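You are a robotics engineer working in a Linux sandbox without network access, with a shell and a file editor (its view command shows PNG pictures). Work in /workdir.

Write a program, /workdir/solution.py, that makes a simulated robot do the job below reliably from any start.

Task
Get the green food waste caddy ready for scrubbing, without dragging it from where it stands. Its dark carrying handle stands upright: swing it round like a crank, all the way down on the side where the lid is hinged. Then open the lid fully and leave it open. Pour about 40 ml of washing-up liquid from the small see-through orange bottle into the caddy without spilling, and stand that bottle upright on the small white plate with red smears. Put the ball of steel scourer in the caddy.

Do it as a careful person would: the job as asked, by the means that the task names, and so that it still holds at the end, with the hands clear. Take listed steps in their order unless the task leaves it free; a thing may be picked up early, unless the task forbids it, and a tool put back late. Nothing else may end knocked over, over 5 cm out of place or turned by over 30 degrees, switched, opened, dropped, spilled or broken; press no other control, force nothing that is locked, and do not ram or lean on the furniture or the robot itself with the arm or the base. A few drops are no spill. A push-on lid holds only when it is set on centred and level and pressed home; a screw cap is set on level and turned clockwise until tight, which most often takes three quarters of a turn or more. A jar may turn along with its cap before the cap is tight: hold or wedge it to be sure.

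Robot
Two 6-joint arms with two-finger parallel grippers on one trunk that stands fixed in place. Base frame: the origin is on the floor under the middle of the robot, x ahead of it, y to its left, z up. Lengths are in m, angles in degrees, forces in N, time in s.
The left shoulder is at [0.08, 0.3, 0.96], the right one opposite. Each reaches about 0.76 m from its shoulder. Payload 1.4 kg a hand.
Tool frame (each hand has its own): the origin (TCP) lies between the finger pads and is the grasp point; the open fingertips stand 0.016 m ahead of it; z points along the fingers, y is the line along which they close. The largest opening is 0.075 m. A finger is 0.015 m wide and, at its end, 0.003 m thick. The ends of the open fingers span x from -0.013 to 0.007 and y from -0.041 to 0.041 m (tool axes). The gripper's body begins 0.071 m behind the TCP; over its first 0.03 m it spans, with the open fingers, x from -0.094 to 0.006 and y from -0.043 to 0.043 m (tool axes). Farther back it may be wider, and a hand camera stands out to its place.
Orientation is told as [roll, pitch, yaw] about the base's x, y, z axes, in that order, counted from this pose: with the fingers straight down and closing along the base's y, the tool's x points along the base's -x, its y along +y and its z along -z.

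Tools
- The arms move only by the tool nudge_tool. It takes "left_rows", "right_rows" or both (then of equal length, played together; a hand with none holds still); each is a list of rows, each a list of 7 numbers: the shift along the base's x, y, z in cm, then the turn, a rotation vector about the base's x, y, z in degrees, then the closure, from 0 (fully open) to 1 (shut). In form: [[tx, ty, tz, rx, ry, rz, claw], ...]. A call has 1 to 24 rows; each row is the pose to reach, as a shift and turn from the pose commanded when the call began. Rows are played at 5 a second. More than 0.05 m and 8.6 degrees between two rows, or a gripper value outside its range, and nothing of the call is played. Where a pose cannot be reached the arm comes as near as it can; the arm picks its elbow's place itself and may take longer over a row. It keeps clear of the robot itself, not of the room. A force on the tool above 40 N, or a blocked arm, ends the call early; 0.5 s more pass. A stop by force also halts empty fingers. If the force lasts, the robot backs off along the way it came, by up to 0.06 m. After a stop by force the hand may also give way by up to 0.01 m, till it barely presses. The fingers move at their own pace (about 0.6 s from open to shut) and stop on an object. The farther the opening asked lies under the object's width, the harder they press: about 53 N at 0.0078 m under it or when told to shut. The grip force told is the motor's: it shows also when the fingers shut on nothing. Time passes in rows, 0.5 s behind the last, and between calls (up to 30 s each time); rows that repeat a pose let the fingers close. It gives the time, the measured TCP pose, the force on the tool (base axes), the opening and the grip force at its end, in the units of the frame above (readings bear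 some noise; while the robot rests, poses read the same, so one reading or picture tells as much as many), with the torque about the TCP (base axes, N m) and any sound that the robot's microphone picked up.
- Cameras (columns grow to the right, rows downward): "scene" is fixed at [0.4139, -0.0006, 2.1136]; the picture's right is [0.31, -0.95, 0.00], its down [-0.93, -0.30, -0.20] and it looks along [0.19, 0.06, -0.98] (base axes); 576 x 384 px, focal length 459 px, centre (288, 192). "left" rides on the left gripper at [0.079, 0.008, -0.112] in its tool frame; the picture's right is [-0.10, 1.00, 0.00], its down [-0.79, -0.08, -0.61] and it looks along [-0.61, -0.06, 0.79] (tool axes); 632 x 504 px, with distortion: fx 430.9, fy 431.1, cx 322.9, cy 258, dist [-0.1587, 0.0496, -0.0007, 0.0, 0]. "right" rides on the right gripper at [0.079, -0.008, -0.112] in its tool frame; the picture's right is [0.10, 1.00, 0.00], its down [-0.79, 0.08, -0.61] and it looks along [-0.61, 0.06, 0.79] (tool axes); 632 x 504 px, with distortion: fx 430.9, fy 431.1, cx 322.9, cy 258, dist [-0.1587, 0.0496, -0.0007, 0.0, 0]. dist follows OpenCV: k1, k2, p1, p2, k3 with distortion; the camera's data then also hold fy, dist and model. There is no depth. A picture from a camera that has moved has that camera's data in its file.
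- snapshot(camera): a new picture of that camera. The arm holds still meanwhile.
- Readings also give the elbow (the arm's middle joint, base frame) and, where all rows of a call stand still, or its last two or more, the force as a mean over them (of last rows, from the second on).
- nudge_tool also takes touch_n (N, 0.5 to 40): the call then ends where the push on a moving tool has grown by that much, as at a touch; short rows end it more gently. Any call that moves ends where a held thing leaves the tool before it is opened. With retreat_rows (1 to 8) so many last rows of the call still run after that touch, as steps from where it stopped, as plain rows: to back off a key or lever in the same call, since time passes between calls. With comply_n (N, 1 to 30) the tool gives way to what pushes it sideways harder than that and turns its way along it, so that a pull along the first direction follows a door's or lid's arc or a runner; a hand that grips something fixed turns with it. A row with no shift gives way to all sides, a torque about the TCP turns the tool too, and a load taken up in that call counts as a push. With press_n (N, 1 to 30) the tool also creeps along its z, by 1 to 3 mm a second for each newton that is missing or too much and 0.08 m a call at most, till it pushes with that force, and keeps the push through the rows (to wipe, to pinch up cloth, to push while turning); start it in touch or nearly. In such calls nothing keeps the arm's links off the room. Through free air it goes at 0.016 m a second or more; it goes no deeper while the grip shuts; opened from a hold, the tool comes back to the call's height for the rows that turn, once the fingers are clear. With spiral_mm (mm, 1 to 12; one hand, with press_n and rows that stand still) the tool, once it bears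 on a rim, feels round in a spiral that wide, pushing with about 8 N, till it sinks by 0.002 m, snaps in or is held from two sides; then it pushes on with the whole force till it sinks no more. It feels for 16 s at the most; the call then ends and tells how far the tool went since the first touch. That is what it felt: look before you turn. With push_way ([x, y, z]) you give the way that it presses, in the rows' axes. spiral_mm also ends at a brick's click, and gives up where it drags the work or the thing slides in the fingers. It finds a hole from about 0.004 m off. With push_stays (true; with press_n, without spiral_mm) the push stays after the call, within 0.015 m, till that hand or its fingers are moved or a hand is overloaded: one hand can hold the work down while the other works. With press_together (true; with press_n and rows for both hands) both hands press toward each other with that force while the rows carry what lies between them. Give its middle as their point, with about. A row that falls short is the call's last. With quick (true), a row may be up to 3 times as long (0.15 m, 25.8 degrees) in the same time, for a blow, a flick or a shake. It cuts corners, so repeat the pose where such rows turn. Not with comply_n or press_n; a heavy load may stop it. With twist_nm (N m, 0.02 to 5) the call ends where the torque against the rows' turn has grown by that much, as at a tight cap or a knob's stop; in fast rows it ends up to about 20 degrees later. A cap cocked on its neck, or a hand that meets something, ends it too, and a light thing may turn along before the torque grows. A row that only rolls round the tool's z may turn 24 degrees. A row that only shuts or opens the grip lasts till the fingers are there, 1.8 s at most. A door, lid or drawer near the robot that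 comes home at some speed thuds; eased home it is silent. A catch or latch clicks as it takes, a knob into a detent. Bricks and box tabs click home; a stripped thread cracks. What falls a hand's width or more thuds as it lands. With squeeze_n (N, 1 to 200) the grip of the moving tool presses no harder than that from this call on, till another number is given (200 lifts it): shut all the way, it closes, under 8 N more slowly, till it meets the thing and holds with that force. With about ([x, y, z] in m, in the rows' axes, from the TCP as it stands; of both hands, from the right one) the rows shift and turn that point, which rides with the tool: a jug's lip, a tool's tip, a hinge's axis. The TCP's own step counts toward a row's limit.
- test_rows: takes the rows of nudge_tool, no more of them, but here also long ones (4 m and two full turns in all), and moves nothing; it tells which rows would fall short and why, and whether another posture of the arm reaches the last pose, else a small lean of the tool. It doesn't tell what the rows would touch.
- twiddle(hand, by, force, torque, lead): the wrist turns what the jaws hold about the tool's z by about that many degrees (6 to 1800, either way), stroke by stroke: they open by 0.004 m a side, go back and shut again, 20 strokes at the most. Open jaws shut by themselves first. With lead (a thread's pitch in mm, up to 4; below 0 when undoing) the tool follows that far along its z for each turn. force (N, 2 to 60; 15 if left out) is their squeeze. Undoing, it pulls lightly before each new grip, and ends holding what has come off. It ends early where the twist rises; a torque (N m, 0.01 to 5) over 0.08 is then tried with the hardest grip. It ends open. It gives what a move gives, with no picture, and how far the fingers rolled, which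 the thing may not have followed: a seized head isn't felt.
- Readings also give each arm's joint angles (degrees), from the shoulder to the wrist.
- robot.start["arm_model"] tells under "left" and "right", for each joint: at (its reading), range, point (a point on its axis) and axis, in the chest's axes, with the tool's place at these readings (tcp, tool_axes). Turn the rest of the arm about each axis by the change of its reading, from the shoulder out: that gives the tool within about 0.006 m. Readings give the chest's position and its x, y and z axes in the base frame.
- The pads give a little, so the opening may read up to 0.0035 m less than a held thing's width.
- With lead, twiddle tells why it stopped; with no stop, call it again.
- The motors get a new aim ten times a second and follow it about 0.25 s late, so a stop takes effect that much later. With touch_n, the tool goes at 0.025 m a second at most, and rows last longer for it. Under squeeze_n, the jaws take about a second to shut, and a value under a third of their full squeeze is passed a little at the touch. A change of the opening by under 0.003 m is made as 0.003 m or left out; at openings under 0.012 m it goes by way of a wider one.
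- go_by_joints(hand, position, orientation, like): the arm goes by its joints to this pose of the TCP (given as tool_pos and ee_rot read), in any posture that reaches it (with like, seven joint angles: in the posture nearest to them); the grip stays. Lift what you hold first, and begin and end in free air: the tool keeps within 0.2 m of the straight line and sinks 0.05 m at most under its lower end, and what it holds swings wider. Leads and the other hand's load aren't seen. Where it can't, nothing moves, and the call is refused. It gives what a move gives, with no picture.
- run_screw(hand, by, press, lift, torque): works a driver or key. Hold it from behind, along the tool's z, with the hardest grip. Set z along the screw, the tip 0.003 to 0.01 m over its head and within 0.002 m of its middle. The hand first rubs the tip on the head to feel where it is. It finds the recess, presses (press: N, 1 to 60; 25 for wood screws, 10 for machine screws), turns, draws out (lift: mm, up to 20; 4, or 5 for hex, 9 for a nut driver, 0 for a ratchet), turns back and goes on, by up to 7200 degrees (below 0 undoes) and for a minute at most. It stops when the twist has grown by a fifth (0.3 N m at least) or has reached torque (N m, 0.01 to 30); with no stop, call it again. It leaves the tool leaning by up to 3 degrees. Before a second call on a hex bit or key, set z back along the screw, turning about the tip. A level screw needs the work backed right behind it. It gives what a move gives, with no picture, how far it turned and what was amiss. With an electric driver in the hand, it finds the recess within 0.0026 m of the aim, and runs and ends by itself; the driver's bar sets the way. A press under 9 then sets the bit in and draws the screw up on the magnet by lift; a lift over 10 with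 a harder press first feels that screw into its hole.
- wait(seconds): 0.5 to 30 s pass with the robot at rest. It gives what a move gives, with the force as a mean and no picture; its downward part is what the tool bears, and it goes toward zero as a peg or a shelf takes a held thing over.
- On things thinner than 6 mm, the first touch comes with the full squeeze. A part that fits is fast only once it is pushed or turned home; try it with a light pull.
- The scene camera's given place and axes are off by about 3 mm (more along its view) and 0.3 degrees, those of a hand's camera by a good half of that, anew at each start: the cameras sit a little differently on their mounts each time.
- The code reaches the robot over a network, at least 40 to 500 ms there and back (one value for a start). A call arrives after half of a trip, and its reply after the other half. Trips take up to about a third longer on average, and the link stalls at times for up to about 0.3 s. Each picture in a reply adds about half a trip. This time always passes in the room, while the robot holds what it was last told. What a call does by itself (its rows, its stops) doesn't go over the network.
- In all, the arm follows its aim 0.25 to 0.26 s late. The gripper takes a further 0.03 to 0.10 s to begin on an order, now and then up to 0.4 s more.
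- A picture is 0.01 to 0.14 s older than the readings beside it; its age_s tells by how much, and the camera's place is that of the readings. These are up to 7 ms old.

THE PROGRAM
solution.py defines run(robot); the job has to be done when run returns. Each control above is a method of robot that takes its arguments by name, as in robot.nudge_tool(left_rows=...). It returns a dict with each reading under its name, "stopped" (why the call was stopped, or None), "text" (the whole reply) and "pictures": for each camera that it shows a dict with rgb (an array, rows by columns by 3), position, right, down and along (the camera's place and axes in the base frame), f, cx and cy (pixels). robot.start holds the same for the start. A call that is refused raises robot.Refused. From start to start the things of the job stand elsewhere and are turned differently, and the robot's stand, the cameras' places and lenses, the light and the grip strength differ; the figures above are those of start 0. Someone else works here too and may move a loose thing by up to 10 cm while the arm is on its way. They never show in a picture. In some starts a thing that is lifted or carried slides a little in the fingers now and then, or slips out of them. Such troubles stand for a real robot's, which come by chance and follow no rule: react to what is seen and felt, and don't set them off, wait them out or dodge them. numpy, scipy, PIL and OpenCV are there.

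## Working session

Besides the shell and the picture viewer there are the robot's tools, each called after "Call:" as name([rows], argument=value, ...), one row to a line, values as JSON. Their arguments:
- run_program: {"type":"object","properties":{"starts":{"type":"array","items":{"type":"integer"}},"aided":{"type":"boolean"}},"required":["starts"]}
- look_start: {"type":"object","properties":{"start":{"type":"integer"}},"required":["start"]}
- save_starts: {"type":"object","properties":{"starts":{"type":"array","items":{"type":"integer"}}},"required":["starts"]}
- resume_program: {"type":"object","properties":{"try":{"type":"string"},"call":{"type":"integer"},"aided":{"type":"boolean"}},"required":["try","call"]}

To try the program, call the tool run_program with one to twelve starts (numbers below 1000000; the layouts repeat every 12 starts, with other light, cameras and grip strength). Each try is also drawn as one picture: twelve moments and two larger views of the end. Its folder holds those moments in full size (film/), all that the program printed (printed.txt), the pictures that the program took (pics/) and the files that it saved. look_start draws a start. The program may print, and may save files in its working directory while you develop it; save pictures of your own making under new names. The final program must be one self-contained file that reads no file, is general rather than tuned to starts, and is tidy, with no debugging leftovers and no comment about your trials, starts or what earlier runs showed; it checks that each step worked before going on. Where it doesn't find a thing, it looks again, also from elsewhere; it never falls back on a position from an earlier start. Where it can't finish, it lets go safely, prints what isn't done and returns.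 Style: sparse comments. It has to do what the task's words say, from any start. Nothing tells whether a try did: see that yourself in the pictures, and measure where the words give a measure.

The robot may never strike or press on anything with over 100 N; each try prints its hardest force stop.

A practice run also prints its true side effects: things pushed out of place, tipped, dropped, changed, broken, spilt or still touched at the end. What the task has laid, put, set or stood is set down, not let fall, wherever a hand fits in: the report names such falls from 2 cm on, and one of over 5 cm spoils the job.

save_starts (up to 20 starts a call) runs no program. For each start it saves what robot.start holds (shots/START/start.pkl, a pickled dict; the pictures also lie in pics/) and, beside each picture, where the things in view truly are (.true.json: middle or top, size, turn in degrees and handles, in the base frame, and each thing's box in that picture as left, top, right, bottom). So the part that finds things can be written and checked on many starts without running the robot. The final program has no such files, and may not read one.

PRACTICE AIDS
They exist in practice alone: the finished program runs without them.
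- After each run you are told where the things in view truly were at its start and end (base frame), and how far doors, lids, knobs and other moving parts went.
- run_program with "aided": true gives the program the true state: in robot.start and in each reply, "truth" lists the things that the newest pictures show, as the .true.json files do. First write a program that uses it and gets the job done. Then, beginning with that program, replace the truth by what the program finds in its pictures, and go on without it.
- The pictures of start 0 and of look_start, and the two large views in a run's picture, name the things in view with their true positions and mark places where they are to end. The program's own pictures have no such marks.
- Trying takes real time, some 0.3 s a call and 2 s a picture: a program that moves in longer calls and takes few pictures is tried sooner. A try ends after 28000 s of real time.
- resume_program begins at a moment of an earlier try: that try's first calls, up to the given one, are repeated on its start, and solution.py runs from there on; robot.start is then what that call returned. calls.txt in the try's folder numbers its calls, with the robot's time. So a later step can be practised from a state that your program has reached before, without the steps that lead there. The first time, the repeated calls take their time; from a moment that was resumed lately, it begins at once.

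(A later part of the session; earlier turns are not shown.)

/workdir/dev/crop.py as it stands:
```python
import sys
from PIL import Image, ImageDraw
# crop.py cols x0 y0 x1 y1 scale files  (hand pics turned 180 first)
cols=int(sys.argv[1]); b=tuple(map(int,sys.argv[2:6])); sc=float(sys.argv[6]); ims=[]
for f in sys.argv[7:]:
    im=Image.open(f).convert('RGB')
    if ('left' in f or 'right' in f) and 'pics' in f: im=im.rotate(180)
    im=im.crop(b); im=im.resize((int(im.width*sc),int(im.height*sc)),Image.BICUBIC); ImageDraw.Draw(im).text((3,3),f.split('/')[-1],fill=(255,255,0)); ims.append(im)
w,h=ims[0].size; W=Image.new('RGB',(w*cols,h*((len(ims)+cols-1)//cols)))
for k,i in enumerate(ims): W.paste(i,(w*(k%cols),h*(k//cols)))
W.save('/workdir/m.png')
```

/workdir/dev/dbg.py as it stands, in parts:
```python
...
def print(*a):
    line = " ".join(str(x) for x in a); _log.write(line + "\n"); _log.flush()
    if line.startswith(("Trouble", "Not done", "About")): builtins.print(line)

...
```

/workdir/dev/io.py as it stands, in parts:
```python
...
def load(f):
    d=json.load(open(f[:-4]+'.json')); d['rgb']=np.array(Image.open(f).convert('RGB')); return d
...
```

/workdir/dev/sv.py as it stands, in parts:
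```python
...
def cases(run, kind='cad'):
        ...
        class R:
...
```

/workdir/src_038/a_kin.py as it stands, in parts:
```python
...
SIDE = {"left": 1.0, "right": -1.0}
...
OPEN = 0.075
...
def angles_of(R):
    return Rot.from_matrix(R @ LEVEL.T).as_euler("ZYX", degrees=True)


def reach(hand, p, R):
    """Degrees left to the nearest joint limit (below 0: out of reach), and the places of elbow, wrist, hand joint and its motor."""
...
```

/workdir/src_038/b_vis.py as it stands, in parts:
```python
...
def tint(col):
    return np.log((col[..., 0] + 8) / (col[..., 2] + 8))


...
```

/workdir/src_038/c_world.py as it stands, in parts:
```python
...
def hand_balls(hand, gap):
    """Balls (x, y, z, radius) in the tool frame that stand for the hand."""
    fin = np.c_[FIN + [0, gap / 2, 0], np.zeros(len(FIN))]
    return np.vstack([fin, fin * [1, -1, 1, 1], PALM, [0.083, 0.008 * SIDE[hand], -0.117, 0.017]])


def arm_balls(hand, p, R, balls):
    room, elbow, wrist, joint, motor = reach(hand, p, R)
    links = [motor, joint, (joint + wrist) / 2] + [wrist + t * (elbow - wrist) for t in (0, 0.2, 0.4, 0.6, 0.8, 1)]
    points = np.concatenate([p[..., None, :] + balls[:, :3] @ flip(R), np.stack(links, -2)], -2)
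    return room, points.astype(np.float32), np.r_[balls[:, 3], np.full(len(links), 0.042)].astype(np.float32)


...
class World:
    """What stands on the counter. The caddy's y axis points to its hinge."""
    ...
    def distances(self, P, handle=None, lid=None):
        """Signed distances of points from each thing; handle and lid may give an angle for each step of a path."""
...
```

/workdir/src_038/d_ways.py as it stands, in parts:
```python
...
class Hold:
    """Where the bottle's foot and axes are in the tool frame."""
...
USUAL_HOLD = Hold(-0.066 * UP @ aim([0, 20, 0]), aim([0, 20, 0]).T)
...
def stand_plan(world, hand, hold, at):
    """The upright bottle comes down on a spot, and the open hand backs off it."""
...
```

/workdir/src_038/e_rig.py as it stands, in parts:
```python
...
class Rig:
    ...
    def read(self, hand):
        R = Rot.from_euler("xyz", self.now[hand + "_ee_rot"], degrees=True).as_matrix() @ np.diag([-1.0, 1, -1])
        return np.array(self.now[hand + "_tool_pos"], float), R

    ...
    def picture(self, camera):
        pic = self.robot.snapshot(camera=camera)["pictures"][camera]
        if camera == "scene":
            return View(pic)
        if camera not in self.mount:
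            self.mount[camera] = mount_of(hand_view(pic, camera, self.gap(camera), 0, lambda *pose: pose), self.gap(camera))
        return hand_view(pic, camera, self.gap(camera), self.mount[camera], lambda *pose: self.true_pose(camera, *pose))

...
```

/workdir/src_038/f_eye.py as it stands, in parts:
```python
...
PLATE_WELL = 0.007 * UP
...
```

Call:
run_program(starts=[72,73,74,75,76,77,78,79,80,81,82,83])

```text
start 72: the program ran to its end; ended at 227 s after 173 calls; force stops 0; side effects: none; picture: runs/038_start72/film.png
truly, at the start (base frame, m): food waste caddy handle middle [0.691, 0.137, 1.105], turned to 0.0 degrees (shut -94.0, open 94.0); food waste caddy lid middle [0.69, 0.136, 1.065], turned to -0.0 degrees (shut 0.0, open 108.0); washing-up liquid bottle middle [0.638, -0.152, 0.969], turned 17.0 degrees; side plate middle [0.454, -0.181, 0.91], turned 5.0 degrees; steel scourer middle [0.516, 0.335, 0.912], turned 87.0 degrees; right pan cupboard door middle [0.402, 0.116, 0.51], turned to 0.0 degrees (shut 0.0, open 108.0); crumpled paper towel middle [0.751, -0.267, 0.918], its own corners [[0.705, -0.213, 0.9], [0.807, -0.304, 0.892], [0.825, -0.269, 0.9], [0.715, -0.204, 0.902]], 55% lying open
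truly, at the end (base frame, m): food waste caddy handle middle [0.738, 0.194, 1.025], turned to -94.0 degrees (shut -94.0, open 94.0); food waste caddy lid middle [0.752, 0.213, 1.126], turned to 108.0 degrees (shut 0.0, open 108.0); washing-up liquid bottle middle [0.454, -0.18, 0.976], turned 53.0 degrees; food waste caddy middle [0.69, 0.137, 0.979], turned -39.0 degrees; side plate middle [0.454, -0.181, 0.91], turned 5.0 degrees; steel scourer middle [0.703, 0.126, 0.916], turned -41.0 degrees
truly, parts that move: food waste caddy handle turns from -94 (shut) to 94 (open) degrees: 0 at the start, -94 to 0 on the way, -94 at the end; food waste caddy lid turns from 0 (shut) to 108 (open) degrees: -0 at the start, -0 to 108 on the way, 108 at the end; right pan cupboard door turns from 0 (shut) to 108 (open) degrees: 0 at the start, 0 to 0 on the way, 0 at the end; soap pump slides from 0 (shut) to 9 (open) mm: -0 at the start, -0 to -0 on the way, -0 at the end
About 40 ml poured.

start 73: the program ran to its end; ended at 330 s after 189 calls; force stops 0; side effects: none; picture: runs/038_start73/film.png
truly, at the start (base frame, m): food waste caddy handle middle [0.526, 0.021, 1.105], turned to 0.0 degrees (shut -94.0, open 94.0); food waste caddy lid middle [0.527, 0.022, 1.065], turned to -0.0 degrees (shut 0.0, open 108.0); washing-up liquid bottle middle [0.65, -0.192, 0.969], turned -81.0 degrees; food waste caddy middle [0.527, 0.021, 0.979], turned 163.0 degrees; side plate middle [0.467, -0.234, 0.91], turned 4.0 degrees; steel scourer middle [0.511, 0.192, 0.912], turned -163.0 degrees; left pan cupboard door middle [0.402, 0.484, 0.51], turned to 0.0 degrees (shut 0.0, open 108.0); crumpled paper towel middle [0.751, -0.317, 0.918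], its own corners [[0.705, -0.263, 0.9], [0.807, -0.354, 0.892], [0.825, -0.319, 0.9], [0.715, -0.254, 0.902]], 55% lying open
truly, at the end (base frame, m): food waste caddy handle middle [0.505, -0.049, 1.025], turned to -94.0 degrees (shut -94.0, open 94.0); food waste caddy lid middle [0.499, -0.071, 1.126], turned to 108.0 degrees (shut 0.0, open 108.0); washing-up liquid bottle middle [0.474, -0.231, 0.976], turned -128.0 degrees; food waste caddy middle [0.527, 0.023, 0.979], turned 164.0 degrees; side plate middle [0.467, -0.234, 0.91], turned 4.0 degrees; steel scourer middle [0.529, 0.037, 0.916], turned -173.0 degrees
truly, parts that move: food waste caddy handle turns from -94 (shut) to 94 (open) degrees: 0 at the start, -94 to 0 on the way, -94 at the end; food waste caddy lid turns from 0 (shut) to 108 (open) degrees: -0 at the start, -0 to 108 on the way, 108 at the end; left pan cupboard door turns from 0 (shut) to 108 (open) degrees: 0 at the start, 0 to 0 on the way, 0 at the end; soap pump slides from 0 (shut) to 9 (open) mm: -0 at the start, -0 to -0 on the way, -0 at the end; right pan cupboard door turns from 0 (shut) to 108 (open) degrees: 0 at the start, 0 to 0 on the way, 0 at the end
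About 43 ml poured.

start 74: the program ran to its end; ended at 295 s after 199 calls; force stops 0; side effects: none; picture: runs/038_start74/film.png
truly, at the start (base frame, m): food waste caddy handle middle [0.678, 0.026, 1.105], turned to 0.0 degrees (shut -94.0, open 94.0); food waste caddy lid middle [0.679, 0.026, 1.065], turned to -0.0 degrees (shut 0.0, open 108.0); washing-up liquid bottle middle [0.657, -0.205, 0.969], turned -58.0 degrees; food waste caddy middle [0.678, 0.025, 0.979], turned 119.0 degrees; side plate middle [0.459, -0.243, 0.91], turned 15.0 degrees; steel scourer middle [0.524, 0.172, 0.912], turned -121.0 degrees; left pan cupboard door middle [0.402, 0.484, 0.51], turned to 0.0 degrees (shut 0.0, open 108.0)
truly, at the end (base frame, m): food waste caddy handle middle [0.614, -0.013, 1.025], turned to -94.0 degrees (shut -94.0, open 94.0); food waste caddy lid middle [0.593, -0.024, 1.126], turned to 108.0 degrees (shut 0.0, open 108.0); washing-up liquid bottle middle [0.455, -0.24, 0.976], turned -131.0 degrees; food waste caddy middle [0.682, 0.018, 0.979], turned 115.0 degrees; side plate middle [0.459, -0.243, 0.91], turned 14.0 degrees; steel scourer middle [0.684, -0.018, 0.916], turned -19.0 degrees
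truly, parts that move: food waste caddy handle turns from -94 (shut) to 94 (open) degrees: 0 at the start, -94 to 0 on the way, -94 at the end; food waste caddy lid turns from 0 (shut) to 108 (open) degrees: -0 at the start, -0 to 108 on the way, 108 at the end; left pan cupboard door turns from 0 (shut) to 108 (open) degrees: 0 at the start, 0 to 0 on the way, 0 at the end; soap pump slides from 0 (shut) to 9 (open) mm: -0 at the start, -0 to -0 on the way, -0 at the end
About 39 ml poured.

start 75: the program ran to its end; ended at 298 s after 200 calls; force stops 0; side effects: none; picture: runs/038_start75/film.png
truly, at the start (base frame, m): food waste caddy handle middle [0.544, 0.056, 1.105], turned to 0.0 degrees (shut -94.0, open 94.0); food waste caddy lid middle [0.545, 0.055, 1.065], turned to -0.0 degrees (shut 0.0, open 108.0); washing-up liquid bottle middle [0.659, -0.207, 0.969], turned 159.0 degrees; food waste caddy middle [0.544, 0.055, 0.979], turned 105.0 degrees; side plate middle [0.457, -0.24, 0.91], turned 167.0 degrees; steel scourer middle [0.569, 0.271, 0.912], turned -96.0 degrees; left pan cupboard door middle [0.402, 0.484, 0.51], turned to 0.0 degrees (shut 0.0, open 108.0)
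truly, at the end (base frame, m): food waste caddy handle middle [0.472, 0.035, 1.025], turned to -94.0 degrees (shut -94.0, open 94.0); food waste caddy lid middle [0.45, 0.029, 1.126], turned to 108.0 degrees (shut 0.0, open 108.0); washing-up liquid bottle middle [0.462, -0.237, 0.976], turned 53.0 degrees; food waste caddy middle [0.544, 0.054, 0.979], turned 105.0 degrees; side plate middle [0.457, -0.24, 0.91], turned 167.0 degrees; steel scourer middle [0.543, 0.068, 0.916], turned -100.0 degrees
truly, parts that move: food waste caddy handle turns from -94 (shut) to 94 (open) degrees: 0 at the start, -94 to 0 on the way, -94 at the end; food waste caddy lid turns from 0 (shut) to 108 (open) degrees: -0 at the start, -0 to 108 on the way, 108 at the end; left pan cupboard door turns from 0 (shut) to 108 (open) degrees: 0 at the start, 0 to 0 on the way, 0 at the end; soap pump slides from 0 (shut) to 9 (open) mm: -0 at the start, -0 to -0 on the way, -0 at the end; hot tap turns from 0 (shut) to 90 (open) degrees: 0 at the start, 0 to 0 on the way, 0 at the end
Trouble: a move was stopped: stopped in row 2 (right hand): the held thing left the tool; the commanded pose is now the measured one
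About 53 ml poured.

start 76: the program ran to its end; ended at 249 s after 153 calls; force stops 0; side effects: none; picture: runs/038_start76/film.png
truly, at the start (base frame, m): food waste caddy handle middle [0.597, -0.001, 1.105], turned to 0.0 degrees (shut -94.0, open 94.0); food waste caddy lid middle [0.596, 0.001, 1.065], turned to -0.0 degrees (shut 0.0, open 108.0); washing-up liquid bottle middle [0.643, -0.289, 0.969], turned -4.0 degrees; food waste caddy middle [0.597, 0.0, 0.979], turned -118.0 degrees; side plate middle [0.448, -0.252, 0.91], turned 177.0 degrees; steel scourer middle [0.501, 0.257, 0.912], turned 18.0 degrees; left pan cupboard door middle [0.402, 0.484, 0.51], turned to 0.0 degrees (shut 0.0, open 108.0)
truly, at the end (base frame, m): food waste caddy handle middle [0.662, -0.036, 1.025], turned to -94.0 degrees (shut -94.0, open 94.0); food waste caddy lid middle [0.683, -0.046, 1.126], turned to 108.0 degrees (shut 0.0, open 108.0); washing-up liquid bottle middle [0.449, -0.247, 0.976], turned -29.0 degrees; food waste caddy middle [0.597, 0.0, 0.979], turned -118.0 degrees; side plate middle [0.448, -0.252, 0.91], turned 177.0 degrees; steel scourer middle [0.592, -0.013, 0.916], turned 148.0 degrees
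truly, parts that move: food waste caddy handle turns from -94 (shut) to 94 (open) degrees: 0 at the start, -94 to 0 on the way, -94 at the end; food waste caddy lid turns from 0 (shut) to 108 (open) degrees: -0 at the start, -0 to 108 on the way, 108 at the end; left pan cupboard door turns from 0 (shut) to 108 (open) degrees: 0 at the start, 0 to 0 on the way, 0 at the end; soap pump slides from 0 (shut) to 9 (open) mm: -0 at the start, -0 to -0 on the way, -0 at the end
About 41 ml poured.

start 77: the program ran to its end; ended at 263 s after 166 calls; force stops 0; side effects: none; picture: runs/038_start77/film.png
truly, at the start (base frame, m): food waste caddy handle middle [0.515, 0.024, 1.105], turned to 0.0 degrees (shut -94.0, open 94.0); food waste caddy lid middle [0.516, 0.025, 1.065], turned to -0.0 degrees (shut 0.0, open 108.0); washing-up liquid bottle middle [0.588, -0.332, 0.969], turned 103.0 degrees; food waste caddy middle [0.516, 0.024, 0.979], turned 177.0 degrees; side plate middle [0.43, -0.3, 0.91], turned -90.0 degrees; steel scourer middle [0.395, 0.235, 0.912], turned 93.0 degrees
truly, at the end (base frame, m): food waste caddy handle middle [0.512, -0.049, 1.025], turned to -94.0 degrees (shut -94.0, open 94.0); food waste caddy lid middle [0.511, -0.072, 1.126], turned to 108.0 degrees (shut 0.0, open 108.0); washing-up liquid bottle middle [0.432, -0.298, 0.976], turned 75.0 degrees; food waste caddy middle [0.515, 0.026, 0.979], turned 177.0 degrees; side plate middle [0.43, -0.3, 0.91], turned -90.0 degrees; steel scourer middle [0.541, 0.02, 0.916], turned 57.0 degrees
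truly, parts that move: food waste caddy handle turns from -94 (shut) to 94 (open) degrees: 0 at the start, -94 to 0 on the way, -94 at the end; food waste caddy lid turns from 0 (shut) to 108 (open) degrees: -0 at the start, -0 to 108 on the way, 108 at the end; soap pump slides from 0 (shut) to 9 (open) mm: -0 at the start, -0 to -0 on the way, -0 at the end
About 40 ml poured.

start 78: the program ran to its end; ended at 433 s after 244 calls; force stops 0; side effects: soap bottle tipped; spilled 73 ml or g; soap bottle was dropped, not set down; something was spilt; picture: runs/038_start78/film.png
truly, at the start (base frame, m): food waste caddy handle middle [0.634, -0.008, 1.105], turned to 0.0 degrees (shut -94.0, open 94.0); food waste caddy lid middle [0.633, -0.009, 1.065], turned to -0.0 degrees (shut 0.0, open 108.0); washing-up liquid bottle middle [0.814, -0.249, 0.969], turned 101.0 degrees; food waste caddy middle [0.634, -0.008, 0.979], turned -54.0 degrees; side plate middle [0.597, -0.284, 0.91], turned -103.0 degrees; steel scourer middle [0.584, 0.192, 0.912], turned 19.0 degrees; left pan cupboard door middle [0.552, 0.434, 0.51], turned to 0.0 degrees (shut 0.0, open 108.0)
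truly, at the end (base frame, m): food waste caddy handle middle [0.693, 0.035, 1.025], turned to -94.0 degrees (shut -94.0, open 94.0); food waste caddy lid middle [0.711, 0.049, 1.126], turned to 108.0 degrees (shut 0.0, open 108.0); washing-up liquid bottle middle [0.157, -0.245, 0.033], turned -97.0 degrees; food waste caddy middle [0.633, -0.009, 0.979], turned -54.0 degrees; side plate middle [0.596, -0.284, 0.91], turned -103.0 degrees; steel scourer middle [0.584, 0.192, 0.912], turned 19.0 degrees
truly, parts that move: food waste caddy handle turns from -94 (shut) to 94 (open) degrees: 0 at the start, -94 to 0 on the way, -94 at the end; food waste caddy lid turns from 0 (shut) to 108 (open) degrees: -0 at the start, -0 to 108 on the way, 108 at the end; left pan cupboard door turns from 0 (shut) to 108 (open) degrees: 0 at the start, 0 to 0 on the way, 0 at the end; soap pump slides from 0 (shut) to 9 (open) mm: -0 at the start, -0 to -0 on the way, -0 at the end; hot tap turns from 0 (shut) to 90 (open) degrees: 0 at the start, 0 to 0 on the way, 0 at the end
Trouble: the level in the bottle is not to be seen
Trouble: the level in the bottle is not to be seen
Trouble: the level in the bottle is not to be seen
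Trouble: there is no free spot for the bottle
Trouble: there is no free spot for the bottle
Trouble: a move was stopped: stopped in row 18 (right hand): the held thing left the tool; the commanded pose is now the measured one
Not done: the bottle is not on the plate
Not done: the scourer is not in the caddy
About 36 ml poured.

start 79: the program ran to its end; ended at 271 s after 162 calls; force stops 0; side effects: none; picture: runs/038_start79/film.png
truly, at the start (base frame, m): food waste caddy handle middle [0.629, 0.091, 1.105], turned to 0.0 degrees (shut -94.0, open 94.0); food waste caddy lid middle [0.63, 0.09, 1.065], turned to -0.0 degrees (shut 0.0, open 108.0); washing-up liquid bottle middle [0.603, -0.241, 0.969], turned -4.0 degrees; food waste caddy middle [0.629, 0.09, 0.979], turned 72.0 degrees; side plate middle [0.418, -0.187, 0.91], turned 166.0 degrees; steel scourer middle [0.544, 0.264, 0.912], turned 82.0 degrees
truly, at the end (base frame, m): food waste caddy handle middle [0.561, 0.115, 1.025], turned to -94.0 degrees (shut -94.0, open 94.0); food waste caddy lid middle [0.54, 0.123, 1.126], turned to 108.0 degrees (shut 0.0, open 108.0); washing-up liquid bottle middle [0.424, -0.185, 0.976], turned -26.0 degrees; food waste caddy middle [0.631, 0.089, 0.979], turned 70.0 degrees; side plate middle [0.418, -0.187, 0.91], turned 166.0 degrees; steel scourer middle [0.634, 0.071, 0.916], turned 132.0 degrees
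truly, parts that move: food waste caddy handle turns from -94 (shut) to 94 (open) degrees: 0 at the start, -94 to 0 on the way, -94 at the end; food waste caddy lid turns from 0 (shut) to 108 (open) degrees: -0 at the start, -0 to 108 on the way, 108 at the end; soap pump slides from 0 (shut) to 9 (open) mm: -0 at the start, -0 to -0 on the way, -0 at the end; hot tap turns from 0 (shut) to 90 (open) degrees: 0 at the start, 0 to 0 on the way, 0 at the end
About 46 ml poured.

start 80: the program ran to its end; ended at 226 s after 161 calls; force stops 0; side effects: none; picture: runs/038_start80/film.png
truly, at the start (base frame, m): food waste caddy handle middle [0.561, 0.049, 1.105], turned to 0.0 degrees (shut -94.0, open 94.0); food waste caddy lid middle [0.561, 0.048, 1.065], turned to -0.0 degrees (shut 0.0, open 108.0); washing-up liquid bottle middle [0.737, -0.237, 0.969], turned 89.0 degrees; food waste caddy middle [0.56, 0.049, 0.979], turned 29.0 degrees; side plate middle [0.539, -0.237, 0.91], turned -3.0 degrees; steel scourer middle [0.486, 0.272, 0.912], turned 178.0 degrees; carafe middle [0.628, 0.215, 0.644], turned -90.0 degrees; left pan cupboard door middle [0.502, 0.484, 0.51], turned to 0.0 degrees (shut 0.0, open 108.0)
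truly, at the end (base frame, m): food waste caddy handle middle [0.525, 0.114, 1.025], turned to -94.0 degrees (shut -94.0, open 94.0); food waste caddy lid middle [0.513, 0.134, 1.126], turned to 108.0 degrees (shut 0.0, open 108.0); washing-up liquid bottle middle [0.546, -0.237, 0.976], turned 88.0 degrees; food waste caddy middle [0.56, 0.048, 0.979], turned 28.0 degrees; side plate middle [0.539, -0.237, 0.91], turned -3.0 degrees; steel scourer middle [0.54, 0.053, 0.916], turned -113.0 degrees
truly, parts that move: food waste caddy handle turns from -94 (shut) to 94 (open) degrees: 0 at the start, -94 to 0 on the way, -94 at the end; food waste caddy lid turns from 0 (shut) to 108 (open) degrees: -0 at the start, -0 to 108 on the way, 108 at the end; left pan cupboard door turns from 0 (shut) to 108 (open) degrees: 0 at the start, 0 to 0 on the way, 0 at the end; soap pump slides from 0 (shut) to 9 (open) mm: -0 at the start, -0 to -0 on the way, -0 at the end
About 41 ml poured.

start 81: the program ran to its end; ended at 228 s after 162 calls; force stops 0; side effects: none; picture: runs/038_start81/film.png
truly, at the start (base frame, m): food waste caddy handle middle [0.506, -0.014, 1.105], turned to 0.0 degrees (shut -94.0, open 94.0); food waste caddy lid middle [0.508, -0.013, 1.065], turned to -0.0 degrees (shut 0.0, open 108.0); washing-up liquid bottle middle [0.661, -0.263, 0.969], turned 88.0 degrees; side plate middle [0.489, -0.278, 0.91], turned -173.0 degrees; steel scourer middle [0.539, 0.193, 0.912], turned -52.0 degrees; left pan cupboard door middle [0.402, 0.434, 0.51], turned to 0.0 degrees (shut 0.0, open 108.0); crumpled paper towel middle [0.751, -0.367, 0.918], its own corners [[0.705, -0.313, 0.9], [0.807, -0.404, 0.892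], [0.825, -0.369, 0.9], [0.715, -0.304, 0.902]], 55% lying open
truly, at the end (base frame, m): food waste caddy handle middle [0.474, -0.08, 1.025], turned to -94.0 degrees (shut -94.0, open 94.0); food waste caddy lid middle [0.465, -0.101, 1.126], turned to 108.0 degrees (shut 0.0, open 108.0); washing-up liquid bottle middle [0.503, -0.274, 0.976], turned 38.0 degrees; food waste caddy middle [0.507, -0.013, 0.979], turned 154.0 degrees; side plate middle [0.489, -0.278, 0.91], turned -173.0 degrees; steel scourer middle [0.534, -0.036, 0.916], turned -86.0 degrees
truly, parts that move: food waste caddy handle turns from -94 (shut) to 94 (open) degrees: 0 at the start, -94 to 0 on the way, -94 at the end; food waste caddy lid turns from 0 (shut) to 108 (open) degrees: -0 at the start, -0 to 108 on the way, 108 at the end; left pan cupboard door turns from 0 (shut) to 108 (open) degrees: 0 at the start, 0 to 0 on the way, 0 at the end; soap pump slides from 0 (shut) to 9 (open) mm: -0 at the start, -0 to -0 on the way, -0 at the end; hot tap turns from 0 (shut) to 90 (open) degrees: 0 at the start, 0 to 0 on the way, 0 at the end
About 38 ml poured.

start 82: the program ran to its end; ended at 253 s after 161 calls; force stops 0; side effects: none; picture: runs/038_start82/film.png
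truly, at the start (base frame, m): food waste caddy handle middle [0.504, 0.094, 1.105], turned to 0.0 degrees (shut -94.0, open 94.0); food waste caddy lid middle [0.505, 0.095, 1.065], turned to -0.0 degrees (shut 0.0, open 108.0); washing-up liquid bottle middle [0.599, -0.195, 0.969], turned 159.0 degrees; food waste caddy middle [0.505, 0.094, 0.979], turned 163.0 degrees; side plate middle [0.43, -0.2, 0.91], turned -90.0 degrees; steel scourer middle [0.48, 0.323, 0.912], turned 57.0 degrees
truly, at the end (base frame, m): food waste caddy handle middle [0.482, 0.025, 1.025], turned to -94.0 degrees (shut -94.0, open 94.0); food waste caddy lid middle [0.474, 0.003, 1.126], turned to 108.0 degrees (shut 0.0, open 108.0); washing-up liquid bottle middle [0.434, -0.198, 0.976], turned 116.0 degrees; food waste caddy middle [0.508, 0.095, 0.979], turned 160.0 degrees; side plate middle [0.43, -0.2, 0.91], turned -90.0 degrees; steel scourer middle [0.535, 0.082, 0.916], turned 70.0 degrees
truly, parts that move: food waste caddy handle turns from -94 (shut) to 94 (open) degrees: 0 at the start, -94 to 0 on the way, -94 at the end; food waste caddy lid turns from 0 (shut) to 108 (open) degrees: -0 at the start, -0 to 108 on the way, 108 at the end; soap pump slides from 0 (shut) to 9 (open) mm: -0 at the start, -0 to -0 on the way, -0 at the end
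About 40 ml poured.

start 83: the program ran to its end; ended at 249 s after 150 calls; force stops 0; side effects: none; picture: runs/038_start83/film.png
truly, at the start (base frame, m): food waste caddy handle middle [0.513, 0.016, 1.105], turned to 0.0 degrees (shut -94.0, open 94.0); food waste caddy lid middle [0.512, 0.015, 1.065], turned to -0.0 degrees (shut 0.0, open 108.0); washing-up liquid bottle middle [0.587, -0.231, 0.969], turned -161.0 degrees; food waste caddy middle [0.512, 0.016, 0.979], turned -6.0 degrees; side plate middle [0.419, -0.277, 0.91], turned 176.0 degrees; steel scourer middle [0.492, 0.201, 0.912], turned 137.0 degrees
truly, at the end (base frame, m): food waste caddy handle middle [0.52, 0.089, 1.025], turned to -94.0 degrees (shut -94.0, open 94.0); food waste caddy lid middle [0.521, 0.112, 1.126], turned to 108.0 degrees (shut 0.0, open 108.0); washing-up liquid bottle middle [0.422, -0.278, 0.976], turned -128.0 degrees; food waste caddy middle [0.512, 0.015, 0.979], turned -5.0 degrees; side plate middle [0.419, -0.277, 0.91], turned 176.0 degrees; steel scourer middle [0.502, 0.0, 0.916], turned -94.0 degrees
truly, parts that move: food waste caddy handle turns from -94 (shut) to 94 (open) degrees: 0 at the start, -94 to 0 on the way, -94 at the end; food waste caddy lid turns from 0 (shut) to 108 (open) degrees: -0 at the start, -0 to 108 on the way, 108 at the end; soap pump slides from 0 (shut) to 9 (open) mm: -0 at the start, -0 to -0 on the way, -0 at the end
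Trouble: there is no room to take the scourer
About 40 ml poured.
```

```bash
cd /workdir; for s in 78; do echo "== $s"; cut -c1-200 runs/038_start$s/log.txt | sed -n '/bot ok/,$p' | grep -v "glance" | sed 's/ sd \[.*//' ; done
```

```text
== 78
#19 t97 r bot ok sup 0.61 n 253 surp 1.2 x [-1.8 -6.1 -0.1 -0.5 -0.8 -0.2] own [76.1]
#20 t100 r bot ok sup 0.58 n 61 surp 0.7 x [ 0.5 -3.5  0.3 -0.1  0.  -0.3] own [75.]
#21 t105 r bot ok sup 0.73 n 106 surp 0.9 x [ 3.  -1.4  0.8 -0.1 -0.2 -0.1] own [75.2]
#22 t109 r bot ok sup 0.64 n 262 surp 1.1 x [-1.  -2.1 -0.4 -0.8  0.1 -0. ] own [76.2]
plans: pour l 0.18; pour l 0.32; pour r 0.20; pour r 0.19; stand r 0.00
STOP t132 stopped in row 2 (right hand): the force on the tool changed by as much as was asked; the  []
#23 t137 r bot ok sup 0.76 n 77 surp 1.2 x [-2.3  5.   2.3  0.1 -0.3  0.6] own [75.]
plans: escape r 0.00
#24 t140 survey sup 0.80 cad [633.2  -1.7] yaw -53.7 own [ 93.2 107.3]
plans: grip l 3.77; grip r 0.00; pour l 0.15; pour l 0.26; pour r 0.59; pour r 0.55
#25 t148 r bot ok sup 0.71 n 268 surp 1.1 x [ 3.  -2.  -1.  -0.7  0.6 -0.1] own [75.8]
#26 t153 r bot ok sup 0.63 n 341 surp 0.7 x [ 0.3 -1.3  0.8  0.1  0.5 -0.2] own [75.4]
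#27 t156 r bot ok sup 0.64 n 387 surp 0.5 x [-0.8 -1.2  0.  -0.2  0.1  0. ] own [75.2]
#28 t168 gauge sup 0.62 tcp [ 1.1 -0.2 75.1 25.7] lev 75.4 ml 257.1 tilt 1.3 (thought 1.4) gap 67.6
plans: pour r 0.58; pour r 0.59; pour r 0.68; pour r 0.70
#29 t181 r cad ok sup 0.61 n 61 surp 1.4 x [ 4.1 -6.  -1.2 -0.2  0.  -0.3] own [ 93.2 107.3]
#30 t205 gauge sup 0.44 tcp [ 1.2 -0.1 75.5 25.6] lev 74.9 ml 252.0 tilt 51.5 (thought 51.8) gap 67.6
Trouble: the level in the bottle is not to be seen
plans: escape r 0.00
#31 t215 survey sup 0.80 cad [633.2  -1.7] yaw -53.7 own [ 93.2 107.3]
#32 t220 gauge sup 0.73 tcp [ 4.7  0.3 76.6 26.9] lev 76.1 ml 259.8 tilt 3.0 (thought 2.6) gap 67.2
plans: pour r 0.63; pour r 0.68; pour r 0.89; pour r 0.85
#33 t234 r cad ok sup 0.66 n 58 surp 0.9 x [ 2.3 -3.3  0.7  0.3 -0.2 -0.3] own [ 93.2 107.3]
#34 t259 gauge sup 0.42 tcp [ 4.5  0.2 77.  27. ] lev 15.0 ml 58.3 tilt 51.1 (thought 51.2) gap 67.2
Trouble: the level in the bottle is not to be seen
plans: escape r 0.25
#35 t269 survey sup 0.80 cad [633.2  -1.7] yaw -53.7 own [ 93.2 107.3]
#36 t274 gauge sup 0.70 tcp [ 4.8  0.2 76.  26.9] lev 75.1 ml 256.3 tilt 1.4 (thought 0.8) gap 66.4
plans: pour r 0.90; pour r 0.81; pour r 0.88; pour r 0.83
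#37 t286 r cad ok sup 0.55 n 48 surp 0.6 x [ 0.9 -2.5 -0.3  0.2 -0.  -0.3] own [ 93.2 107.3]
#38 t300 gauge sup 0.46 tcp [ 3.7  0.4 76.1 25.8] lev 75.4 ml 254.1 tilt 50.4 (thought 52.0) gap 66.4
  probe true [] seeming 52.0 leaned 50.4 tilted
  probe true [] seeming 82.3 leaned 80.5 course 76.2/0.9 79.6/0.9 80.2/0.9 80.9/0.9 81.0/0.8
#39 t339 gauge sup 0.40 tcp [ 3.8  0.3 76.5 25.8] lev 68.0 ml 230.5 tilt 50.0 (thought 51.7) gap 66.4
Trouble: the level in the bottle is not to be seen
plans: escape r 0.00
#40 t349 survey sup 0.80 cad [631.7  -3.1] yaw -53.1 own [ 93.3 107.3]
#41 t354 gauge sup 0.68 tcp [ 5.7  0.1 78.3 28.6] lev 67.1 ml 228.5 tilt 4.5 (thought 3.6) gap 66.4
round: model 15.2 got 25.6 ml 254.1 brim 76.5 late 0.5 slid 5.7
plans: pour r 0.77; pour r 0.70; pour r 1.02; pour r 0.94
#42 t367 r cad ok sup 0.60 n 100 surp 0.4 x [ 1.9 -0.1 -0.3  0.  -0.1  0.1] own [ 93.3 107.3]
#43 t374 gauge sup 0.46 tcp [ 5.7 -0.2 80.2 28.6] lev 68.0 ml 229.5 tilt 53.6 (thought 54.0) gap 66.4
  probe true [] seeming 53.9 leaned 53.5 tilted
  probe true [] seeming 83.0 leaned 82.6 course 78.3/0.9 81.2/0.9 82.7/0.9 82.7/0.8 82.7/0.9 83.1/0.9
#44 t393 gauge sup 0.47 tcp [ 5.6 -0.2 80.3 28.8] lev 64.8 ml 218.6 tilt 55.2 (thought 55.6) gap 66.4
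round: model 15.7 got 10.8 ml 229.5 brim 78.9 late 0.5 slid 0.3
  probe true [] seeming 55.5 leaned 55.1 tilted
  probe true [] seeming 83.6 leaned 83.2 course 79.6/0.8 82.1/0.9 83.0/0.9 83.0/0.9 83.0/0.9
#45 t411 gauge sup 0.47 tcp [ 5.4 -0.2 82.  35.8] lev 64.4 ml 218.0 tilt 52.0 (thought 52.8) gap 66.4
round: model 9.2 got 0.6 ml 218.6 brim 79.9 late -0.3 slid 7.2
  probe true [] seeming 52.7 leaned 51.9 tilted
Trouble: there is no free spot for the bottle
Trouble: there is no free spot for the bottle
plans: escape r 0.08; escape r 0.00
STOP t429 stopped in row 18 (right hand): the held thing left the tool; the commanded pose is now th []
heard t429 thud
#46 t429 survey sup 0.47 cad [631.7  -3.1] yaw -53.1 own [  0.1 -25.2  50. ]
Trouble: a move was stopped: stopped in row 18 (right hand): the held thing left the tool; the commanded pose is now the measured one
Not done: the bottle is not on the plate
Not done: the scourer is not in the caddy
About 36 ml poured.
```

```bash
cd /workdir && for s in 75 79 73; do echo "== $s"; cut -c1-170 runs/038_start$s/log.txt | grep  "gauge\|course\|round\|Trouble\|STOP" ; done
```

```text
== 75
STOP t106 stopped in row 2 (right hand): the held thing left the tool; the commanded pose is now the []
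Trouble: a move was stopped: stopped in row 2 (right hand): the held thing left the tool; the commanded pose is now the measured one
#27 t167 gauge sup 0.62 tcp [-1.1  0.5 66.5 24.4] lev 78.4 ml 267.7 tilt 3.6 (thought 3.5) gap 66.2
#29 t182 gauge sup 0.69 tcp [-1.  -0.  66.7 24.3] lev 80.6 ml 270.0 tilt 49.9 (thought 50.2) gap 66.2
  probe true [] seeming 79.3 leaned 79.0 course 74.3/0.8 77.5/1.0 78.5/0.8 79.4/0.8 79.5/0.8 79.5/0.8
#30 t199 gauge sup 0.67 tcp [-1.1 -0.  66.7 24.4] lev 74.7 ml 252.0 tilt 49.9 (thought 50.3) gap 66.2
round: model 16.9 got 18.0 ml 270.0 brim 74.9 late 0.5 slid 0.2
  probe true [] seeming 81.0 leaned 80.7 course 77.3/0.8 80.0/0.8 80.8/0.8 81.3/0.9 81.3/0.8
#31 t216 gauge sup 0.68 tcp [-1.1 -0.  66.7 24.3] lev 71.2 ml 240.8 tilt 50.6 (thought 50.9) gap 66.2
round: model 16.2 got 11.3 ml 252.0 brim 76.7 late 0.7 slid 0.1
  probe true [] seeming 81.6 leaned 81.3 course 77.5/1.0 80.3/0.9 81.1/0.8 81.1/0.8 81.2/0.8 81.1/0.9
#32 t234 gauge sup 0.64 tcp [-1.1 -0.  66.7 24.3] lev 64.1 ml 217.3 tilt 49.5 (thought 49.8) gap 66.2
round: model 11.6 got 23.5 ml 240.8 brim 77.8 late -0.2 slid 0.0
#33 t246 gauge sup 0.73 tcp [-2.4 -0.1 66.9 25.8] lev 65.1 ml 221.3 tilt 1.7 (thought 1.2) gap 66.2
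STOP t256 stopped in row 9 (right hand): the force on the tool changed by as much as was asked; the  []
== 79
#21 t120 gauge sup 0.77 tcp [ 0.6  0.2 65.1 20.3] lev 75.8 ml 258.6 tilt 0.7 (thought 0.8) gap 66.4
#23 t137 gauge sup 0.77 tcp [ 0.8 -0.3 65.1 20.1] lev 78.1 ml 261.9 tilt 51.7 (thought 52.0) gap 66.4
  probe true [] seeming 79.7 leaned 79.4 course 75.7/1.0 78.5/1.0 79.9/1.1 79.8/0.9 79.9/1.0
#24 t156 gauge sup 0.77 tcp [ 0.9 -0.2 65.1 20.1] lev 73.7 ml 248.1 tilt 51.9 (thought 52.1) gap 66.2
round: model 15.4 got 13.8 ml 261.9 brim 75.8 late 0.5 slid 0.1
  probe true [] seeming 82.3 leaned 82.0 course 74.2/1.0 77.2/0.9 79.9/1.0 81.6/1.0 81.6/0.9 81.6/1.0 82.2/1.0
#25 t176 gauge sup 0.79 tcp [ 1.  -0.2 65.  20. ] lev 68.4 ml 231.4 tilt 51.7 (thought 51.9) gap 66.2
round: model 22.4 got 16.8 ml 248.1 brim 77.1 late 0.2 slid 0.0
  probe true [] seeming 82.9 leaned 82.6 course 74.9/1.0 77.7/1.1 80.6/1.1 81.5/1.0 81.5/1.0 82.0/0.9
#26 t197 gauge sup 0.76 tcp [ 0.9 -0.2 65.  20. ] lev 63.7 ml 216.3 tilt 45.9 (thought 46.2) gap 66.2
round: model 9.3 got 15.0 ml 231.4 brim 78.7 late -0.5 slid 0.1
#27 t209 gauge sup 0.83 tcp [ 0.6 -0.3 65.1 20.2] lev 63.1 ml 214.4 tilt 1.0 (thought 1.2) gap 66.2
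STOP t219 stopped in row 9 (right hand): the force on the tool changed by as much as was asked; the  []
== 73
#22 t132 gauge sup 0.72 tcp [-0.9 -0.7 64.5 20.8] lev 81.0 ml 276.5 tilt 1.3 (thought 1.1) gap 66.8
#24 t154 gauge sup 0.70 tcp [ 0.9  0.4 71.6 27.1] lev 83.9 ml 281.5 tilt 46.9 (thought 47.0) gap 66.3
  probe true [] seeming 77.4 leaned 77.2 course 73.3/1.1 76.4/1.1 77.7/1.1 77.7/1.1 77.7/1.1
#25 t177 gauge sup 0.62 tcp [ 1.2  0.5 72.7 31.1] lev 80.8 ml 271.5 tilt 48.2 (thought 48.4) gap 66.3
round: model 15.3 got 10.0 ml 281.5 brim 73.7 late 0.5 slid 5.1
#26 t186 gauge sup 0.63 tcp [ 1.2  0.5 72.7 31.1] lev 80.2 ml 269.4 tilt 48.7 (thought 48.5) gap 66.3
#28 t199 gauge sup 0.55 tcp [ 1.1  0.6 72.5 31.1] lev 80.0 ml 267.4 tilt 52.0 (thought 51.1) gap 66.3
  probe true [] seeming 78.9 leaned 79.8 course 75.5/1.0 78.5/1.1 79.8/1.1 80.3/1.1
#29 t219 gauge sup 0.55 tcp [ 1.   0.5 72.5 31.1] lev 76.1 ml 256.1 tilt 50.6 (thought 49.7) gap 66.3
round: model 18.7 got 11.4 ml 267.4 brim 75.2 late 0.5 slid 0.1
  probe true [] seeming 79.7 leaned 80.6 course 74.3/1.0 77.1/1.1 79.5/1.1 79.5/1.0 79.9/1.1
#30 t238 gauge sup 0.53 tcp [ 0.7  0.6 72.8 33.7] lev 74.0 ml 250.2 tilt 48.7 (thought 47.9) gap 66.3
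round: model 11.1 got 5.9 ml 256.1 brim 76.3 late -0.7 slid 2.8
  probe true [] seeming 80.1 leaned 80.9 course 73.7/1.2 76.8/1.1 79.1/1.0 79.4/1.2 79.4/1.1 80.2/1.0
#31 t261 gauge sup 0.53 tcp [ 0.8  0.6 72.8 33.7] lev 71.0 ml 239.9 tilt 51.2 (thought 50.4) gap 66.3
round: model 9.4 got 10.3 ml 250.2 brim 76.9 late -0.7 slid 0.1
#32 t277 gauge sup 0.64 tcp [ 0.8 -0.1 72.8 33.5] lev 69.6 ml 237.0 tilt 0.7 (thought 0.5) gap 66.3
STOP t287 stopped in row 9 (right hand): the force on the tool changed by as much as was asked; the  []
```

```bash
cd /workdir && python3 dev/crop.py 4 130 40 500 504 0.88 runs/038_start75/fit029* runs/038_start75/fit030* runs/038_start75/fit031* runs/038_start75/fit032* runs/038_start78/fit030* runs/038_start78/fit034* runs/038_start78/fit043* runs/038_start78/fit045*; tail -22 runs/038_start78/moves.txt | cut -c1-160
```

```text
223 399.1 nudge_tool r n1 cmd [ 567.   64. 1143.] [47.9 21.5 93.6] read [ 568.   64. 1117.] [46.  27.1 93.1] F [11.2, 6.5, 2.7] gap 66.4
224 400.0 nudge_tool r n1 cmd [ 566.   64. 1144.] [48.9 20.4 96. ] read [ 567.   65. 1118.] [47.2 25.6 95.4] F [8.1, 3.9, 1.8] gap 66.4
225 400.9 nudge_tool r n1 cmd [ 566.   64. 1144.] [49.1 20.1 96.5] read [ 567.   65. 1117.] [47.5 25.3 96.3] F [8.9, 4.4, 0.3] gap 66.4
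226 401.8 nudge_tool r n1 cmd [ 566.   64. 1144.] [49.1 20.1 96.5] read [ 567.   65. 1117.] [47.5 25.3 96.3] F [7.2, 3.8, 1.3] gap 66.4
227 402.7 nudge_tool r n1 cmd [ 566.   64. 1144.] [49.1 20.1 96.5] read [ 567.   65. 1117.] [47.5 25.3 96.3] F [6.7, 4.3, 0.3] gap 66.4
228 405.0 nudge_tool r n8 cmd [ 573.   55. 1133.] [34.1 30.6 66.8] read [ 570.   50. 1125.] [32.4 33.4 65.5] F [-8.2, -4.7, -6.7] gap 66.4
229 405.9 nudge_tool r n1 cmd [ 573.   55. 1133.] [34.1 30.6 66.8] read [ 569.   50. 1126.] [32.4 33.4 65.5] F [-3.7, -2.9, -5.0] gap 66.4
230 406.9 nudge_tool r n2 cmd [ 575.   58. 1121.] [34.1 30.6 66.8] read [ 572.   54. 1103.] [32.4 34.9 65.4] F [5.6, 2.8, 1.6] gap 66.4
231 407.8 nudge_tool r n1 cmd [ 575.   57. 1128.] [34.1 30.6 66.8] read [ 571.   53. 1119.] [32.5 33.6 65.4] F [-3.4, -2.3, -3.8] gap 66.4
232 snap scene #45
233 410.7 wait 
234 snap right #45
235 416.5 wait 
236 snap scene #46
237 420.1 nudge_tool r n9 cmd [ 504.   24. 1156.] [34.5 30.3 68.8] read [ 502.   20. 1139.] [32.7 34.6 66.6] F [6.9, 3.7, 2.6] gap 66.4
238 421.3 wait 
239 snap scene #46
240 423.9 nudge_tool r n3 cmd [ 505.   24. 1184.] [34.8 31.3 70.1] read [ 502.   20. 1177.] [32.8 34.1 67.7] F [-7.9, -4.5, -9.5] gap 66.4
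241 428.7 nudge_tool r n22 cmd [ 391. -429. 1148.] [-14.7  31.9  -0.8] read [ 413. -335. 1169.] [-4.5 30.6 14.3] F [-0.3, -0.6, 1.2] gap 21.6
242 429.9 wait 
243 snap scene #47
244 433.2 nudge_tool r n6 cmd [ 361. -331. 1200.] [-4.5 30.7 14.2] read [ 364. -332. 1196.] [-4.7 31.  14.3] F [0.2, 1.3, -2.8] gap 0.0
```

View /workdir/m.png

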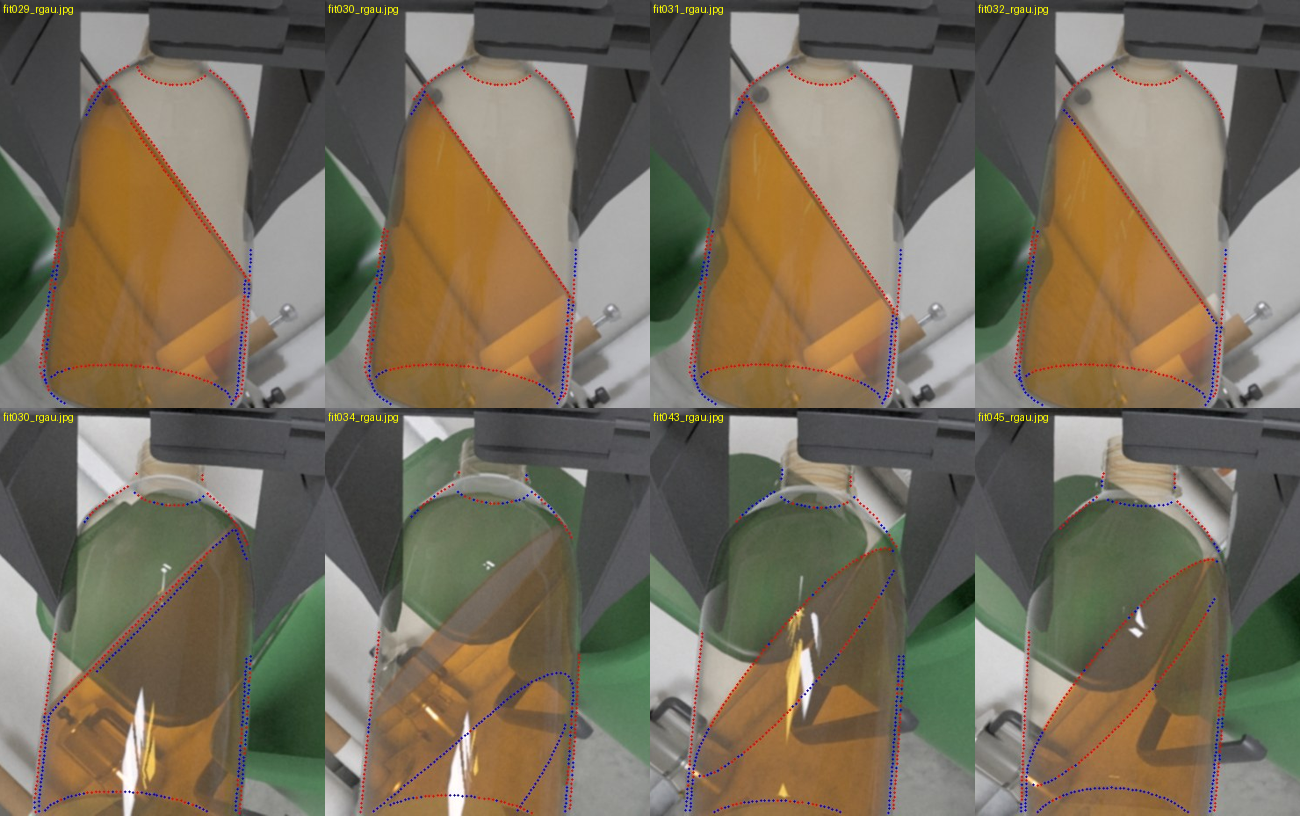

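```bash
cd /workdir && cat > t5.py <<'EOF'
__name__ = 'x'
exec(open('/workdir/dev/sv.py').read())
np.set_printoptions(precision=2)
for run, want in (('038_start75', (31, 32)), ('038_start78', (34, 43))):
    seen = set()
    for n, cam, j, f in cases(run, 'gau'):
        if n not in want or n in seen: continue
        seen.add(n); v = j.picture(cam); im = v.img[::-1, ::-1]
        for x in ((290, 340) if '75' in run else (290, 350)):
            col = im[:, x]; w = np.log((col[:, 0] + 8) ** 2 / (col[:, 1] + 8) / (col[:, 2] + 8)); t = tint(col)
            y = 130 + np.argmax(w[130:420] > 0.45)
            print(n, x, y, 'w', w[y - 8:y + 18:2], '\n          t', t[y - 8:y + 18:2])
st = pickle.load(open('runs/038_start78/states.pkl', 'rb'))
d, w, h = pickle.loads(st[235]); W = World(); W.__dict__.update(w); hold = Hold(*h['right'])
print(W.things, W.back, d['taken_from'], hold.height)
for hd in (hold, USUAL_HOLD):
    for hand in SIDE:
        pl = stand_plan(W, hand, hd, W.things['plate'] + PLATE_WELL); print(hand, pl.lack, pl.x, reach(hand, pl.p, pl.R)[0], angles_of(pl.R[0]))
        room, P, r = arm_balls(hand, pl.p, pl.R, hand_balls(hand, OPEN)); print({k: round(float((v - r).min()), 3) for k, v in W.distances(P).items()})
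EOF
python3 t5.py
```

```text
31 290 219 w [0.21 0.22 0.24 0.33 0.56 0.91 1.29 1.59 1.79 1.8  1.83 1.93 2.05] 
          t [0.16 0.17 0.17 0.23 0.39 0.64 0.92 1.15 1.31 1.33 1.37 1.46 1.56]
31 340 130 w [0.35 0.35 0.34 0.37 0.46 0.5  0.49 0.32 0.23 0.23 0.23 0.21 0.21] 
          t [0.25 0.26 0.26 0.28 0.34 0.37 0.36 0.24 0.17 0.17 0.17 0.16 0.16]
32 290 232 w [0.2  0.21 0.22 0.29 0.5  0.8  0.89 0.68 0.52 0.61 0.98 1.44 1.75] 
          t [0.15 0.15 0.16 0.21 0.35 0.55 0.61 0.46 0.34 0.4  0.66 1.01 1.28]
32 340 131 w [0.34 0.34 0.35 0.41 0.48 0.5  0.41 0.25 0.21 0.22 0.21 0.22 0.21] 
          t [0.25 0.26 0.26 0.3  0.35 0.37 0.3  0.19 0.16 0.16 0.16 0.17 0.16]
34 290 257 w [-0.01  0.03  0.08  0.16  0.46  0.66  0.57  0.43  0.38  0.41  0.4   0.39  0.39] 
          t [0.17 0.17 0.2  0.25 0.42 0.51 0.4  0.3  0.26 0.28 0.28 0.27 0.26]
34 350 202 w [0.09 0.07 0.08 0.25 0.55 0.67 0.52 0.43 0.4  0.42 0.4  0.42 0.39] 
          t [0.2  0.19 0.19 0.29 0.48 0.51 0.37 0.3  0.27 0.28 0.26 0.28 0.26]
43 290 278 w [0.06 0.02 0.05 0.14 0.54 0.98 1.12 1.14 1.14 1.11 1.12 1.05 0.92] 
          t [0.2  0.18 0.19 0.21 0.5  0.83 0.92 0.94 0.94 0.9  0.9  0.84 0.74]
43 350 130 w [0.65 0.57 0.59 0.64 0.63 0.44 0.24 0.16 0.16 0.16 0.25 0.36 0.33] 
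          t [0.46 0.41 0.43 0.48 0.47 0.32 0.17 0.11 0.11 0.11 0.18 0.27 0.25]
{'plate': array([ 0.6 , -0.28,  0.9 ]), 'scourer': array([0.58, 0.2 , 0.9 ]), 'canister': array([ 0.92, -0.19,  0.9 ])} 0.9145394009720298 [ 0.74 -0.33  0.9 ] 0.08202659560628393
left 3.5919874299001906 [-45.79   0.  ] [-96.85 -82.37 -66.63 -47.84 -19.9 ] [-45.13  35.77   1.16]
{'counter': 0.073, 'room': 0.268, 'plate': 0.054, 'scourer': 0.286, 'canister': 0.234, 'body': 0.075, 'lid': 0.214, 'handle': 0.124}
right 0.0 [0. 0.] [49.06 71.2  76.56 70.26 59.52] [ 0.66 35.77  1.16]
{'counter': 0.073, 'room': 0.297, 'plate': 0.054, 'scourer': 0.392, 'canister': 0.264, 'body': 0.128, 'lid': 0.24, 'handle': 0.146}
left 3.029429840803072 [-46.07   0.  ] [-50.88 -39.45 -23.29  -3.96  24.89] [-46.07  20.     0.  ]
{'counter': 0.018, 'room': 0.278, 'plate': 0.024, 'scourer': 0.269, 'canister': 0.25, 'body': 0.074, 'lid': 0.212, 'handle': 0.124}
right 0.0 [0.02 0.  ] [70.9  62.27 55.81 48.54 38.53] [ 0.02 20.    0.  ]
{'counter': 0.018, 'room': 0.301, 'plate': 0.024, 'scourer': 0.386, 'canister': 0.268, 'body': 0.134, 'lid': 0.257, 'handle': 0.148}
```

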